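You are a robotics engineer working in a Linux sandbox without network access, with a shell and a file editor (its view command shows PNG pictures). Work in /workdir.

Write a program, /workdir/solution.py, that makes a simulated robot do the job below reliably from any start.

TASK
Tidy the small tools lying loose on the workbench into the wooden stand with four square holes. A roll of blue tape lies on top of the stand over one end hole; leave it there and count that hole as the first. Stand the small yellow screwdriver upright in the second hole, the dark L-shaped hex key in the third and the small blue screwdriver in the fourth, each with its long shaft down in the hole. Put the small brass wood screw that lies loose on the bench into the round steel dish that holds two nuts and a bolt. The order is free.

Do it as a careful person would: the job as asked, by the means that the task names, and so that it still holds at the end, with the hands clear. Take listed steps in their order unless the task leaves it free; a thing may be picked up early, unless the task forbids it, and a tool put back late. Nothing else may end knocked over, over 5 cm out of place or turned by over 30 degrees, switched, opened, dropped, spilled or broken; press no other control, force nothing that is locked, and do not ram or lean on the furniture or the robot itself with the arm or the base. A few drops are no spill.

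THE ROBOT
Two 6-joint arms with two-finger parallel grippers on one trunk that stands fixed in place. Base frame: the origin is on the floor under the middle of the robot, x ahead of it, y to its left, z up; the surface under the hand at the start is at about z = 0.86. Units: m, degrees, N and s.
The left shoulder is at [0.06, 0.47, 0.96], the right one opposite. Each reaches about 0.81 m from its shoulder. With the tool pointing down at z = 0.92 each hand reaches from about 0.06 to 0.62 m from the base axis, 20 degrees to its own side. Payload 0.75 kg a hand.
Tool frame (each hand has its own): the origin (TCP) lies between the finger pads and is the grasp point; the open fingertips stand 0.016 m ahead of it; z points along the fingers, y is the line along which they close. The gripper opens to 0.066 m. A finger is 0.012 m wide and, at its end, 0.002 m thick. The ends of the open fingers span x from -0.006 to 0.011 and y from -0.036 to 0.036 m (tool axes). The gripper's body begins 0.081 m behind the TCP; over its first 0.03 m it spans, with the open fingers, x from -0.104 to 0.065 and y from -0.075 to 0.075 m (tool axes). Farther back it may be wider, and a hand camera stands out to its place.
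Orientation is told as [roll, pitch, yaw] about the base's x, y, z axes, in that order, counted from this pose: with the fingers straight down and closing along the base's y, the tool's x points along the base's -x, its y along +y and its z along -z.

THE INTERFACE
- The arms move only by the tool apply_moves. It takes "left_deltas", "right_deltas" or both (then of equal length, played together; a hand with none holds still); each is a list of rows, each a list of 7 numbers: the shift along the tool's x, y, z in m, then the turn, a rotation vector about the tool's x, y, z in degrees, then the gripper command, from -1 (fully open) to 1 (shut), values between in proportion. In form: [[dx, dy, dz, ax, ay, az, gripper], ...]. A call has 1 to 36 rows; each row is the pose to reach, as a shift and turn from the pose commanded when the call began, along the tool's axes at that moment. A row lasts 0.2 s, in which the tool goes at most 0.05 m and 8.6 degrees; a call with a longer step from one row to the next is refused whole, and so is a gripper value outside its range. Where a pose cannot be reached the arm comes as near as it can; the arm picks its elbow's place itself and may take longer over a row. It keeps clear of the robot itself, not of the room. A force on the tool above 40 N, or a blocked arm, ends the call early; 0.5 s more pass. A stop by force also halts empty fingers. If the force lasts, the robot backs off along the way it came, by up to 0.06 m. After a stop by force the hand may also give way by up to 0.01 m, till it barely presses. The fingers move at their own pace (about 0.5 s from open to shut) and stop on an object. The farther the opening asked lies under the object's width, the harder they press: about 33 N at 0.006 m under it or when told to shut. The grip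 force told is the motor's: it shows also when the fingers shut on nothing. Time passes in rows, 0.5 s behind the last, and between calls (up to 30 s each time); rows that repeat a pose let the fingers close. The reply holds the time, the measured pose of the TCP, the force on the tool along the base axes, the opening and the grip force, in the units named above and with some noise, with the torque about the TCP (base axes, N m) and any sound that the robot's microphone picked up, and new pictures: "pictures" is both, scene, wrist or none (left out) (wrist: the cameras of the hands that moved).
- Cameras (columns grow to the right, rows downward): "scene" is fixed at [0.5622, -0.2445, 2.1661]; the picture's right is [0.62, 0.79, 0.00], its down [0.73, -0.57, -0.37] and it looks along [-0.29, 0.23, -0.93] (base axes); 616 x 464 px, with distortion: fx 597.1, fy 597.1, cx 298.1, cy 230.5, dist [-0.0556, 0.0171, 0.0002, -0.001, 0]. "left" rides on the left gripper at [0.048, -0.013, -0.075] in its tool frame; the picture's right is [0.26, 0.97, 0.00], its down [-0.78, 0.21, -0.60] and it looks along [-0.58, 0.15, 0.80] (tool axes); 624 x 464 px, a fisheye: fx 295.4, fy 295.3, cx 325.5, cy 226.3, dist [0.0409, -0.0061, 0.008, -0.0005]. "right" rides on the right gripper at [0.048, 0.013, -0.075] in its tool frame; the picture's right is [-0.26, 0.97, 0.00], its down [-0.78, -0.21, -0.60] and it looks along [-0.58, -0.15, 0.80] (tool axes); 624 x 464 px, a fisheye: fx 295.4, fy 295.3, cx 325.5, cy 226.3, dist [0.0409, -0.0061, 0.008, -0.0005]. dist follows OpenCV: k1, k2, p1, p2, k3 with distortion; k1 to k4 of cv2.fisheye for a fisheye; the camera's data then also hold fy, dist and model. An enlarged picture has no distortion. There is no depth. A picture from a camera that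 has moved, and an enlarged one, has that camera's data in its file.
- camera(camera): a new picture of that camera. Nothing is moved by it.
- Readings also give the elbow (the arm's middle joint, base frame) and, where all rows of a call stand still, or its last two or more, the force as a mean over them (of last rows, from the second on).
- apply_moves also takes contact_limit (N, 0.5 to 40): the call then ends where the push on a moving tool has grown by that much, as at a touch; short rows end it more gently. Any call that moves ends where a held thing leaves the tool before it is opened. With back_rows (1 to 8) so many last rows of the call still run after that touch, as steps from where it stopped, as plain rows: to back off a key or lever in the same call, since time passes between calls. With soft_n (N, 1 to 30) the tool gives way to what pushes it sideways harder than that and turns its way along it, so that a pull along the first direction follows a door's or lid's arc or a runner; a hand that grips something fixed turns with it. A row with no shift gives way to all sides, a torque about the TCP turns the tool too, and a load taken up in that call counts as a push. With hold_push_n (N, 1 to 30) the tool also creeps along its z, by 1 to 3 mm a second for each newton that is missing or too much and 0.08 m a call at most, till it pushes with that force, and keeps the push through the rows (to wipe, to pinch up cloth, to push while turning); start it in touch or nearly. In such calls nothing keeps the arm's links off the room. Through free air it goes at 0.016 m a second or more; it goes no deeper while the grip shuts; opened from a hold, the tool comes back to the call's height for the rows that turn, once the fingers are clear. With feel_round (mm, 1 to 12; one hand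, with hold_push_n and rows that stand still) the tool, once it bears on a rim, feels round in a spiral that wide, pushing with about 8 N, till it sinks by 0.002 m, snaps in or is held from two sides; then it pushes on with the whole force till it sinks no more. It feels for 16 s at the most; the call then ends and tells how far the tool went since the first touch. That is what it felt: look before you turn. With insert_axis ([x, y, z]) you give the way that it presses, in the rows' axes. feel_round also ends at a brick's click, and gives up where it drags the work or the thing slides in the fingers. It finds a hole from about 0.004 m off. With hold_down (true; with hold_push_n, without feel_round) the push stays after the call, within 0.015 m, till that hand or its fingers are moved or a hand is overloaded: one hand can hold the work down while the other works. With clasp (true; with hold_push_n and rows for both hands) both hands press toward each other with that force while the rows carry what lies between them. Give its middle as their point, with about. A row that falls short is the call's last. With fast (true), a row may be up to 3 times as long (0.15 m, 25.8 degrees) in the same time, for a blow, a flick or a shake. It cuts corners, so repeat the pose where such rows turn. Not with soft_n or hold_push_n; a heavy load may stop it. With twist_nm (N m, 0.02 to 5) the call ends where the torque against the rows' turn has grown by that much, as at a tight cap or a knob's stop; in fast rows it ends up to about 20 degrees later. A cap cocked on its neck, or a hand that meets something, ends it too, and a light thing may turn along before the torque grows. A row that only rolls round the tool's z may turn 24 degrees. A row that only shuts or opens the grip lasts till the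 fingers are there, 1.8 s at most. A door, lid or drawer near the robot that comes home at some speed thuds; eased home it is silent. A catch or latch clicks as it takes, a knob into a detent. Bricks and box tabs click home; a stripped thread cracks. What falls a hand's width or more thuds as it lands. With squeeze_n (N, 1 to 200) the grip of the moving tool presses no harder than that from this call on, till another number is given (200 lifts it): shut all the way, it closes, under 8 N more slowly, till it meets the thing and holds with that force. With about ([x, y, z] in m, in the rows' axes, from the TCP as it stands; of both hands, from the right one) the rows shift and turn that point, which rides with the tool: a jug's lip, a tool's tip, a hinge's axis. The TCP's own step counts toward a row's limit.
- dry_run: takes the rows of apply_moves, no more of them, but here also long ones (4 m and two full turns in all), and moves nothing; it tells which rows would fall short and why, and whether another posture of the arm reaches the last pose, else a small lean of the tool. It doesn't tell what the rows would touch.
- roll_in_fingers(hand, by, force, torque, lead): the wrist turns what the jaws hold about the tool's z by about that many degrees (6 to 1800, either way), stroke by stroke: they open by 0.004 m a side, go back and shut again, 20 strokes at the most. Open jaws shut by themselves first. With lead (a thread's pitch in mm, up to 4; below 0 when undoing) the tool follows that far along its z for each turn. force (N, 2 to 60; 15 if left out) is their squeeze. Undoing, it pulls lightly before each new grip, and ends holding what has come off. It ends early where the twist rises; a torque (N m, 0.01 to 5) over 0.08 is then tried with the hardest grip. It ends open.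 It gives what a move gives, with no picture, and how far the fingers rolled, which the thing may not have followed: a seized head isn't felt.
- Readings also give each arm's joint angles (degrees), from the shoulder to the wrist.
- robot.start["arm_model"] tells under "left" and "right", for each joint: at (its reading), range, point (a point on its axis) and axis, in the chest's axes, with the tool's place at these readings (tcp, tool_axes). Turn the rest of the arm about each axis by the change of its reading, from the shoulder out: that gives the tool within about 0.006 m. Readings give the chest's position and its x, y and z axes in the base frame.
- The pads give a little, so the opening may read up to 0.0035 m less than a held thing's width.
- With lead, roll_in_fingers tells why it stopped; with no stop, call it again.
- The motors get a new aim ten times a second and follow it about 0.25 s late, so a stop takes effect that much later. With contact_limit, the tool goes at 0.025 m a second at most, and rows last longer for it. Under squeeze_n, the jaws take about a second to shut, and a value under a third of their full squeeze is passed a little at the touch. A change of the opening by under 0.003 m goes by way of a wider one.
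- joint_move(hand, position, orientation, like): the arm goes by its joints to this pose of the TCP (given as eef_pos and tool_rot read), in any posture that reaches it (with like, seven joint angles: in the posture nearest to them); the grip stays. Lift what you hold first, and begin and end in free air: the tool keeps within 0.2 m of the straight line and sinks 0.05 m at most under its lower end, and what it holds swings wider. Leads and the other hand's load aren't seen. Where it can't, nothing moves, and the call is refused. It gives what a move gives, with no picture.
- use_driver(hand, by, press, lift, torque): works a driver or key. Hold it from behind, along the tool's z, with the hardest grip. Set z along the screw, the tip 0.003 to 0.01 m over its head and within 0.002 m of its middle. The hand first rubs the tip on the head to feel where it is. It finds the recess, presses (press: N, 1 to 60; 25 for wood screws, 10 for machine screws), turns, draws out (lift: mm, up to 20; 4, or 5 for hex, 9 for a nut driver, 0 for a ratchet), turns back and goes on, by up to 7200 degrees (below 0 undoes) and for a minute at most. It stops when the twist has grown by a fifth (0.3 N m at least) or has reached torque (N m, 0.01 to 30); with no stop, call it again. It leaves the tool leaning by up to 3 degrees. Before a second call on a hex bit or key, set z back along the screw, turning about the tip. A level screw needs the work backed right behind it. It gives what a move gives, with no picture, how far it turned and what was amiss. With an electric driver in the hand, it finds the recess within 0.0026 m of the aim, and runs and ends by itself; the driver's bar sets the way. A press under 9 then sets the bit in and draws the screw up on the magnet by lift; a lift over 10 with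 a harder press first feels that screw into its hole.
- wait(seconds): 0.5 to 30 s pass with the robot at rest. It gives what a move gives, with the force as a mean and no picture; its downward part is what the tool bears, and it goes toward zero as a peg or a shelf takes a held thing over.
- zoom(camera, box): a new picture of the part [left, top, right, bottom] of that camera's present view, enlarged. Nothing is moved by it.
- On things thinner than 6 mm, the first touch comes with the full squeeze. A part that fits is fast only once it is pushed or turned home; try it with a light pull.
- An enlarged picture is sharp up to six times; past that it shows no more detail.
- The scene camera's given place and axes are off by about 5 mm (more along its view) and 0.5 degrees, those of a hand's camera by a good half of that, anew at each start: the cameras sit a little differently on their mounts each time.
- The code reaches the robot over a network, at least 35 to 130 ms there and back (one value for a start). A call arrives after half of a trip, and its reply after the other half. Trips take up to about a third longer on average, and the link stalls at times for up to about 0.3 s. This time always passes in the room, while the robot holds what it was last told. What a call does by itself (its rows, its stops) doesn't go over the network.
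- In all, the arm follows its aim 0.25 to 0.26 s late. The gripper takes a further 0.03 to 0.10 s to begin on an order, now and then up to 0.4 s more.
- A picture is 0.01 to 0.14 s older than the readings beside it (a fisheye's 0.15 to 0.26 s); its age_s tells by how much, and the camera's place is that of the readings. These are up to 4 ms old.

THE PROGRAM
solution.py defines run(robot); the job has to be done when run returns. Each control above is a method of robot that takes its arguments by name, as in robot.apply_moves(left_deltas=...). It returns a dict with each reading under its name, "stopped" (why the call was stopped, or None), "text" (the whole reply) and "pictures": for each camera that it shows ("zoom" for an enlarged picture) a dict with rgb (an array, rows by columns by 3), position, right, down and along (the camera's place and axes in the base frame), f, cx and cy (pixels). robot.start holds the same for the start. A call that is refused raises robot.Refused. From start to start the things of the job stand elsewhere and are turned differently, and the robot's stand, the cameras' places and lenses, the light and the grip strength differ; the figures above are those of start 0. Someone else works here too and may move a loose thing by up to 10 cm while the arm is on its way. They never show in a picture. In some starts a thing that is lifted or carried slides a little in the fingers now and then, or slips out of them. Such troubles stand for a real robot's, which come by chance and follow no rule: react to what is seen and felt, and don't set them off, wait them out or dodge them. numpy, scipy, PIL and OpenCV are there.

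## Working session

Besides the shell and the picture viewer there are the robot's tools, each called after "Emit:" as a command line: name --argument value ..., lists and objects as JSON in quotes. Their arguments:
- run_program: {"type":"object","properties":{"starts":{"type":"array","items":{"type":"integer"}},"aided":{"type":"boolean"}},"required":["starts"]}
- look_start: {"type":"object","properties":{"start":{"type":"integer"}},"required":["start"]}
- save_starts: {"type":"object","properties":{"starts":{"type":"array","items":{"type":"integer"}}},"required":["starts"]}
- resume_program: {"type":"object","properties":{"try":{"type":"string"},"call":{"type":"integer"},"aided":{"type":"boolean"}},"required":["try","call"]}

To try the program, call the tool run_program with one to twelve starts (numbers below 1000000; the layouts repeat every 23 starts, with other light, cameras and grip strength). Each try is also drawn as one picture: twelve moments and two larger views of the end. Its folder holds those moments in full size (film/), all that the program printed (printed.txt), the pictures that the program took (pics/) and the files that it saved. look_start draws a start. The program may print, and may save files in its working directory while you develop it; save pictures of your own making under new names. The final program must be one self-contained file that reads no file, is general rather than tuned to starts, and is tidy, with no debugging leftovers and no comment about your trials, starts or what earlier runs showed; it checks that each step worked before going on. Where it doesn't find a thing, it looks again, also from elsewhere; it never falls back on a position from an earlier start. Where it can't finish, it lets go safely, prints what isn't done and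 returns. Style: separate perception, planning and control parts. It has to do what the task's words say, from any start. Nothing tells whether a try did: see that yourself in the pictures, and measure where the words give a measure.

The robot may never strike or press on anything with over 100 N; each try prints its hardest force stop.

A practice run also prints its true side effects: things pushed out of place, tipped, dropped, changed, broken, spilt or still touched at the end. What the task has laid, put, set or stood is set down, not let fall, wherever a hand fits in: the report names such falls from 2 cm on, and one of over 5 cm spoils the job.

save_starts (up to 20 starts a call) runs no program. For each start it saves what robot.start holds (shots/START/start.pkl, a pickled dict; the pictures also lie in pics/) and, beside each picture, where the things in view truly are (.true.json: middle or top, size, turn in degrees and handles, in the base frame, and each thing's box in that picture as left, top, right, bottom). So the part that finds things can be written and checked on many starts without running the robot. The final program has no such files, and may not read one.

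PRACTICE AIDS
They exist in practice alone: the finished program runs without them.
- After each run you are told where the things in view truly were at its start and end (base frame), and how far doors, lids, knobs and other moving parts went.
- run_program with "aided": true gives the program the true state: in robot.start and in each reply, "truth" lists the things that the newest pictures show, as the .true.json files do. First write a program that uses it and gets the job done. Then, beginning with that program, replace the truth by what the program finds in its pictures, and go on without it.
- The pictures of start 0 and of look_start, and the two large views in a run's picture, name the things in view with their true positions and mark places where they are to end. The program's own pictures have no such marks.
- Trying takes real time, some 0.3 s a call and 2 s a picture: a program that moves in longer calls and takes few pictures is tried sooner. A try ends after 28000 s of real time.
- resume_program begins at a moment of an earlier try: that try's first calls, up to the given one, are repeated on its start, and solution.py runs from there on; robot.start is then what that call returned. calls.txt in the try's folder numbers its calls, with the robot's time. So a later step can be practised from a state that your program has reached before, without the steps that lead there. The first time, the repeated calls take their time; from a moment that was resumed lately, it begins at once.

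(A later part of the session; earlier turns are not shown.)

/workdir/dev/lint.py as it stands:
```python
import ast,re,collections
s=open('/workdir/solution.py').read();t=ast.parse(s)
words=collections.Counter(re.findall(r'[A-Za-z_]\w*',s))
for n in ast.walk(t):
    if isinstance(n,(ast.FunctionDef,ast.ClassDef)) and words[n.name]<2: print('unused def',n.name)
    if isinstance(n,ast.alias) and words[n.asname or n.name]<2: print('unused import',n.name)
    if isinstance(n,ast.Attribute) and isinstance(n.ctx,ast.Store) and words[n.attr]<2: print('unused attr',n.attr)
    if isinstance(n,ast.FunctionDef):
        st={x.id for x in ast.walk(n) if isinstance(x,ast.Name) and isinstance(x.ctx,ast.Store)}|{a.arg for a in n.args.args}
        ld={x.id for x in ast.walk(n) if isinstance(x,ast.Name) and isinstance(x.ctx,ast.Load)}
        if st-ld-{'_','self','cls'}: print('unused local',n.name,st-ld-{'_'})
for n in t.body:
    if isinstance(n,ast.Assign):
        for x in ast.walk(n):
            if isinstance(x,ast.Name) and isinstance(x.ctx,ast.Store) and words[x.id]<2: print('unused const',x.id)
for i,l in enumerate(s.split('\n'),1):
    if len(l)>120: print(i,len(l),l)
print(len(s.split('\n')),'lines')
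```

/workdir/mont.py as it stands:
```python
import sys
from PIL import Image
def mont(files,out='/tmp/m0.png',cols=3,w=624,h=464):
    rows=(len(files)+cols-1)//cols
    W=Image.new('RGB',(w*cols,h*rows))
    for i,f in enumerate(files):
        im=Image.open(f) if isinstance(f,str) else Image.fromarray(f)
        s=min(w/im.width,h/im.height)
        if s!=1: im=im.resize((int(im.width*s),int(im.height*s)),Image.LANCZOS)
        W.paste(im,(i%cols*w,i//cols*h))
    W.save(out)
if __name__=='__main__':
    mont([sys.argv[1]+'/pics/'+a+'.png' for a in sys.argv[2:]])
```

View /tmp/m0.png

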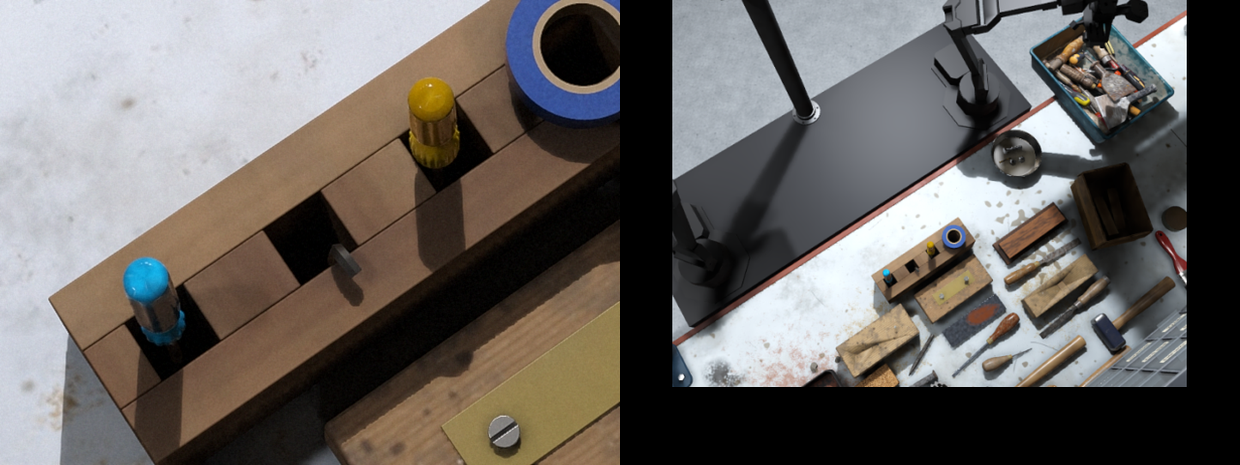

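View /tmp/ends.png

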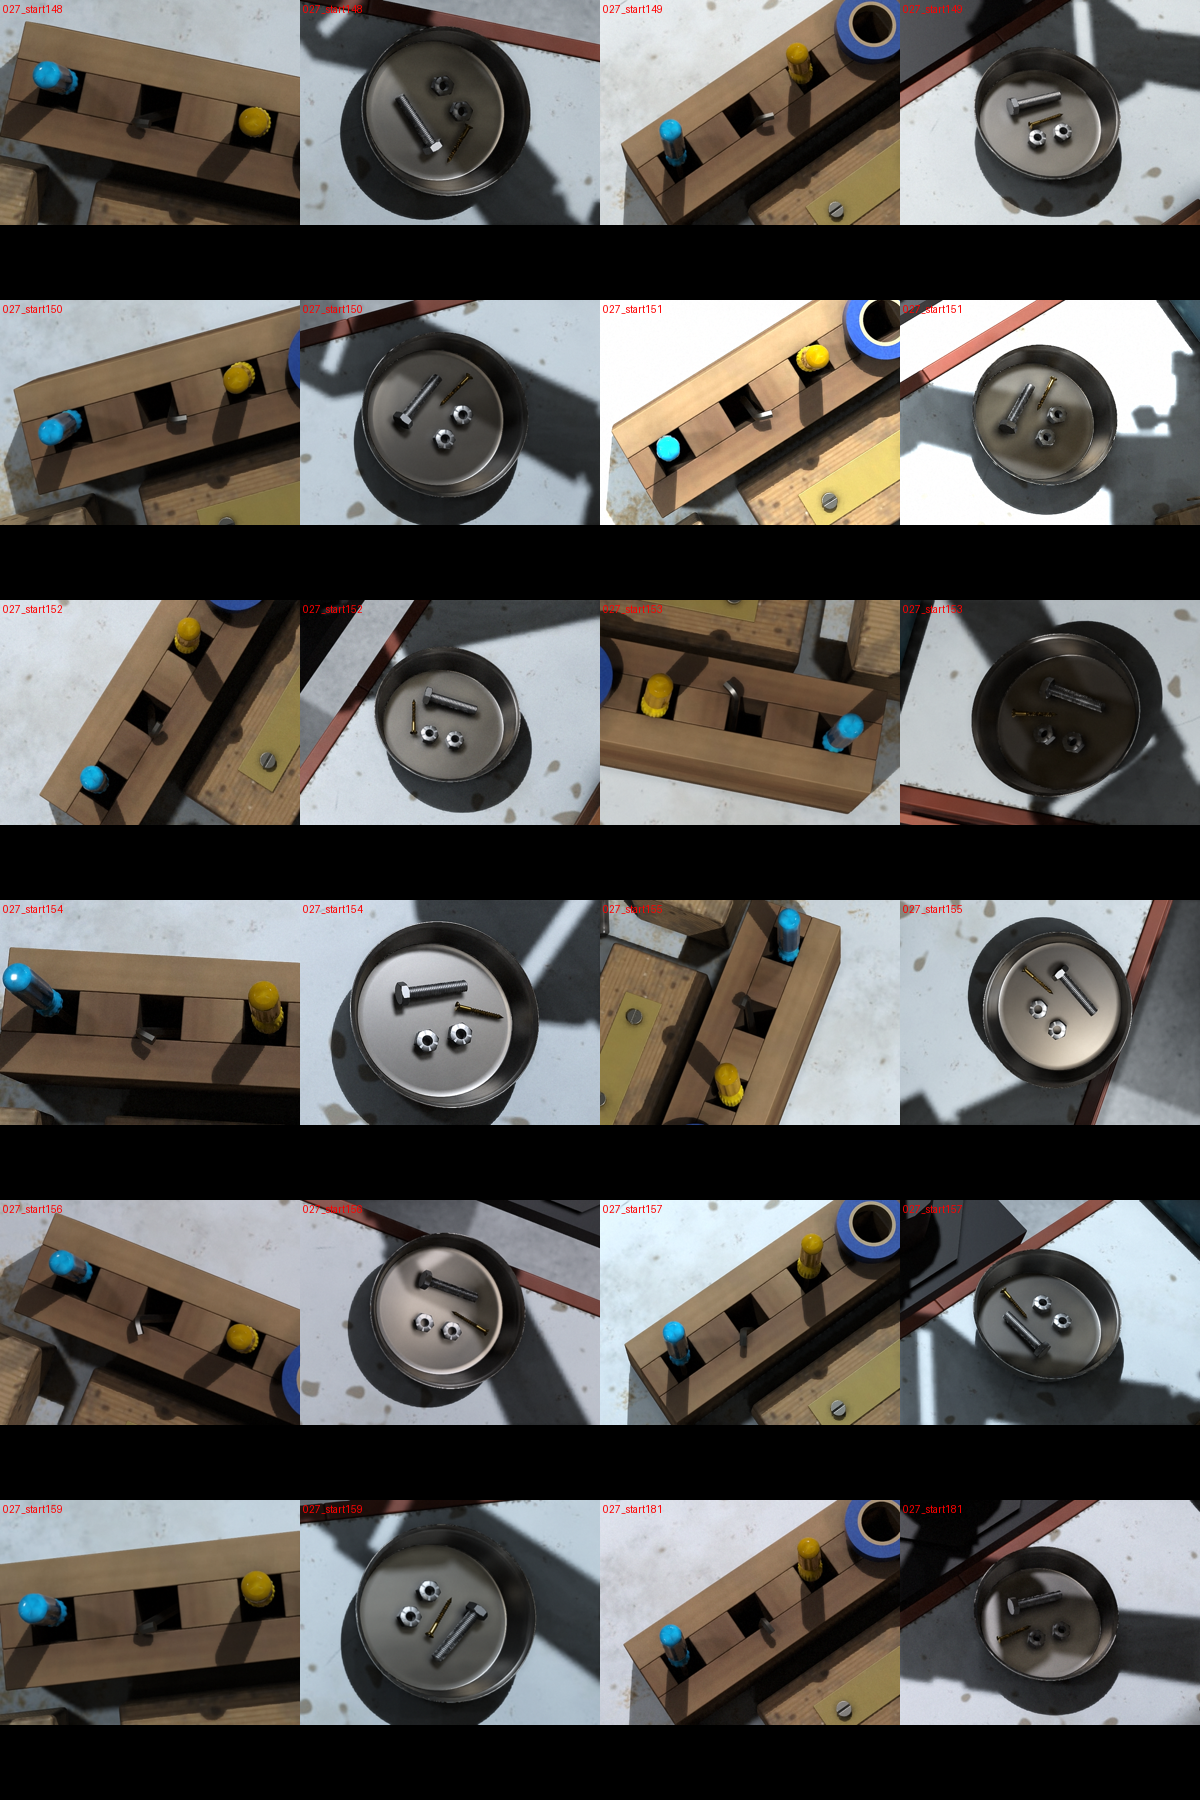

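```bash
cd /workdir && for r in 027_start148 024_start193; do echo $r; awk '$1>=50 && $1<=115 {printf "%s:%s%s ", $1,$2,substr($4,1,1)}' runs/$r/calls.txt; echo; done; python - <<'EOF'
import sys,glob;sys.path[:0]=['/workdir']
from mont import mont
from PIL import Image,ImageDraw
import numpy as np
ims=[]
for p in sorted(glob.glob('/workdir/runs/027_start148/film/*.png'))[1:7]:
    im=Image.open(p).convert('RGB');ImageDraw.Draw(im).text((3,3),p.split('/')[-1],fill=(255,0,0));ims.append(np.array(im))
mont(ims,cols=3,w=500,h=380)
EOF
md5sum solution.py runs/027_start181/solution.py runs/024_start137/solution.py; python dev/lint.py; sed -n 1,32p solution.py; grep -n -i "start [0-9]\|trial\|truth\|debug\|earlier run\|\bopen(\|imwrite\|\.save(" solution.py; grep -n "^# [A-Z]" solution.py | head -30
```

```text
027_start148
50:85.1c 51:87.2a 52:88.6a 53:90.0a 54:91.4a 55:92.8a 56:94.2a 57:95.6a 58:96.9a 59:98.3a 60:99.9a 61:102.3a 62:103.9a 63:108.7a 64:111.3a 65:111.4z 66:111.5z 67:111.6z 68:111.7z 69:111.8z 70:111.8z 71:111.9z 72:112.0z 73:112.1z 74:112.2z 75:113.4z 76:123.0z 77:127.5a 78:130.3a 79:131.8a 80:131.8c 81:134.0a 82:134.1c 83:136.2a 84:137.6a 85:139.0a 86:140.4a 87:141.8a 88:143.2a 89:144.6a 90:145.9a 91:147.5a 92:150.1a 93:155.4a 94:157.6a 95:162.4a 96:165.0a 97:165.1z 98:167.6a 99:169.0a 100:170.4a 101:171.8a 102:171.9z 103:173.8a 104:176.0a 105:178.2a 106:180.4a 107:181.8a 108:183.2a 109:184.6a 110:185.9a 111:187.3a 112:188.9a 113:190.3a 114:192.3a 115:195.1a 
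024_start193
50:90.1a 51:90.2z 52:90.2z 53:90.3z 54:90.4z 55:90.4z 56:90.5z 57:90.6z 58:90.6z 59:90.7z 60:90.8z 61:101.2z 62:107.5a 63:110.5a 64:112.4a 65:112.5c 66:114.6a 67:114.7c 68:116.8a 69:118.1a 70:119.5a 71:120.9a 72:122.2a 73:123.6a 74:125.0a 75:126.5a 76:129.1a 77:130.7a 78:137.8a 79:139.6a 80:139.6z 81:139.7z 82:139.8z 83:139.8z 84:139.9z 85:140.0z 86:140.0z 87:140.1z 88:140.2z 89:140.2z 90:141.6z 91:150.9z 92:157.2a 93:159.9a 94:161.9a 95:162.0c 96:164.3a 97:164.3c 98:166.4a 99:167.8a 100:169.2a 101:170.5a 102:171.9a 103:173.3a 104:174.8a 105:177.4a 106:182.2a 107:184.9a 108:189.7a 109:192.1a 110:192.1z 111:194.0a 112:194.1z 113:196.0a 114:196.0z 115:198.9a 
3d21694dc6b6f50fa7a4d82ce9732be1  solution.py
3d21694dc6b6f50fa7a4d82ce9732be1  runs/027_start181/solution.py
3d21694dc6b6f50fa7a4d82ce9732be1  runs/024_start137/solution.py
1963 lines
"""Stand two screwdrivers and a hex key in the tool stand and put the brass screw in the dish.

Parts: geometry, perception, planning, control and the job itself. Lengths are in metres.
"""
import itertools
from dataclasses import dataclass, field
from functools import lru_cache

import cv2
import numpy as np
from scipy import ndimage, sparse
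from scipy.spatial import KDTree
from scipy.spatial.distance import cdist
from scipy.spatial.transform import Rotation

# ======================================================================================
# Geometry
# ======================================================================================

BENCH_Z = 0.86
UP = np.array([0.0, 0.0, 1.0])
FINGERS_DOWN = np.diag([-1.0, 1.0, -1.0])
SIDE = {"left": 1.0, "right": -1.0}
OTHER = {"left": "right", "right": "left"}


def unit(v):
    v = np.asarray(v, float)
    return v / np.maximum(np.linalg.norm(v, axis=-1, keepdims=True), 1e-12)


def heading(angle):
17:# Geometry
236:# Perception: where the hands and the cameras truly are
439:# Perception: the things on the bench
959:# Planning
963:# The space that the cameras cannot see through is wider than the things in it: at least, commonly and at most by
1331:# Control
1558:# The job
1561:# Poses of the left hand as x, y, z, yaw, pitch and roll; the right hand takes their mirror images.
```

View /tmp/m0.png

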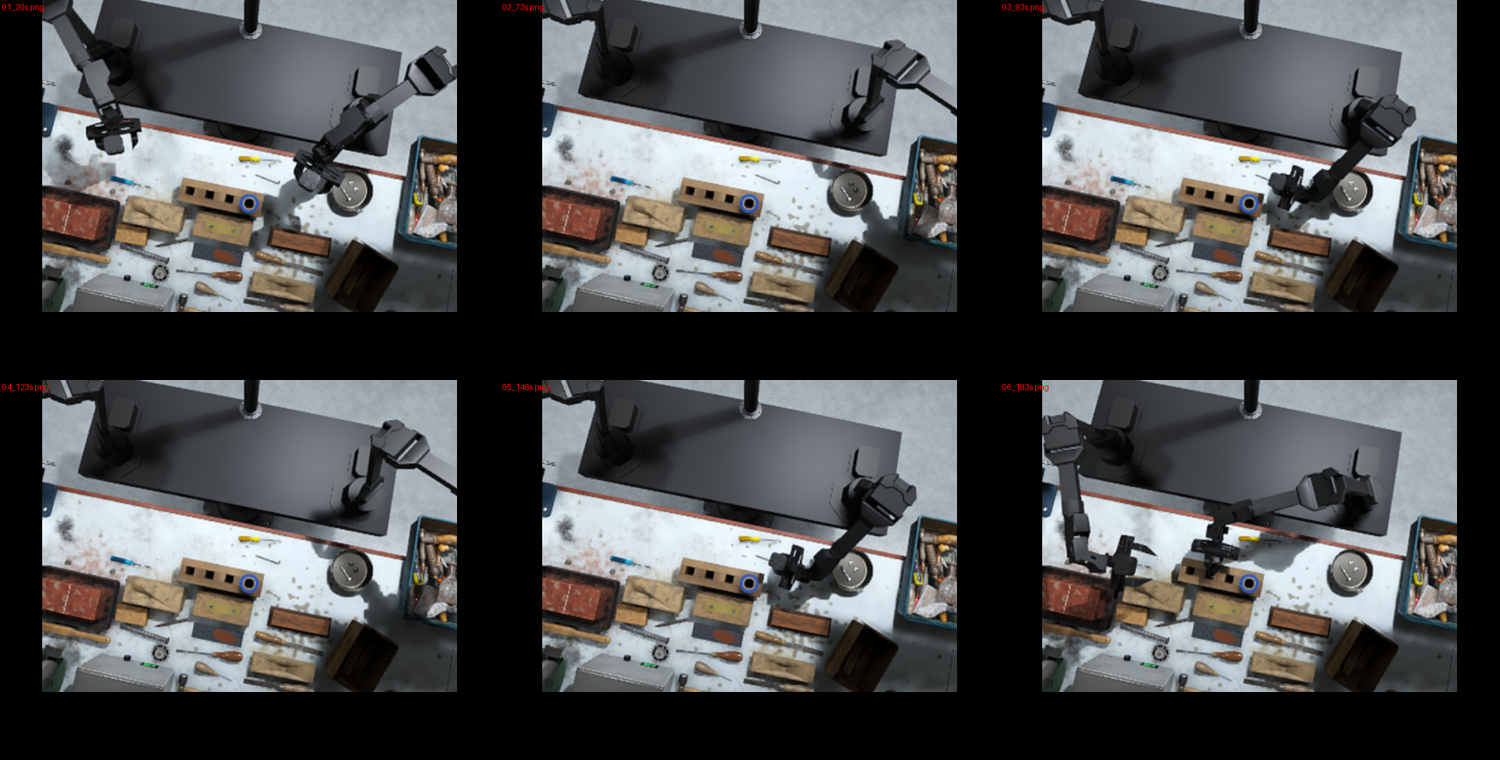

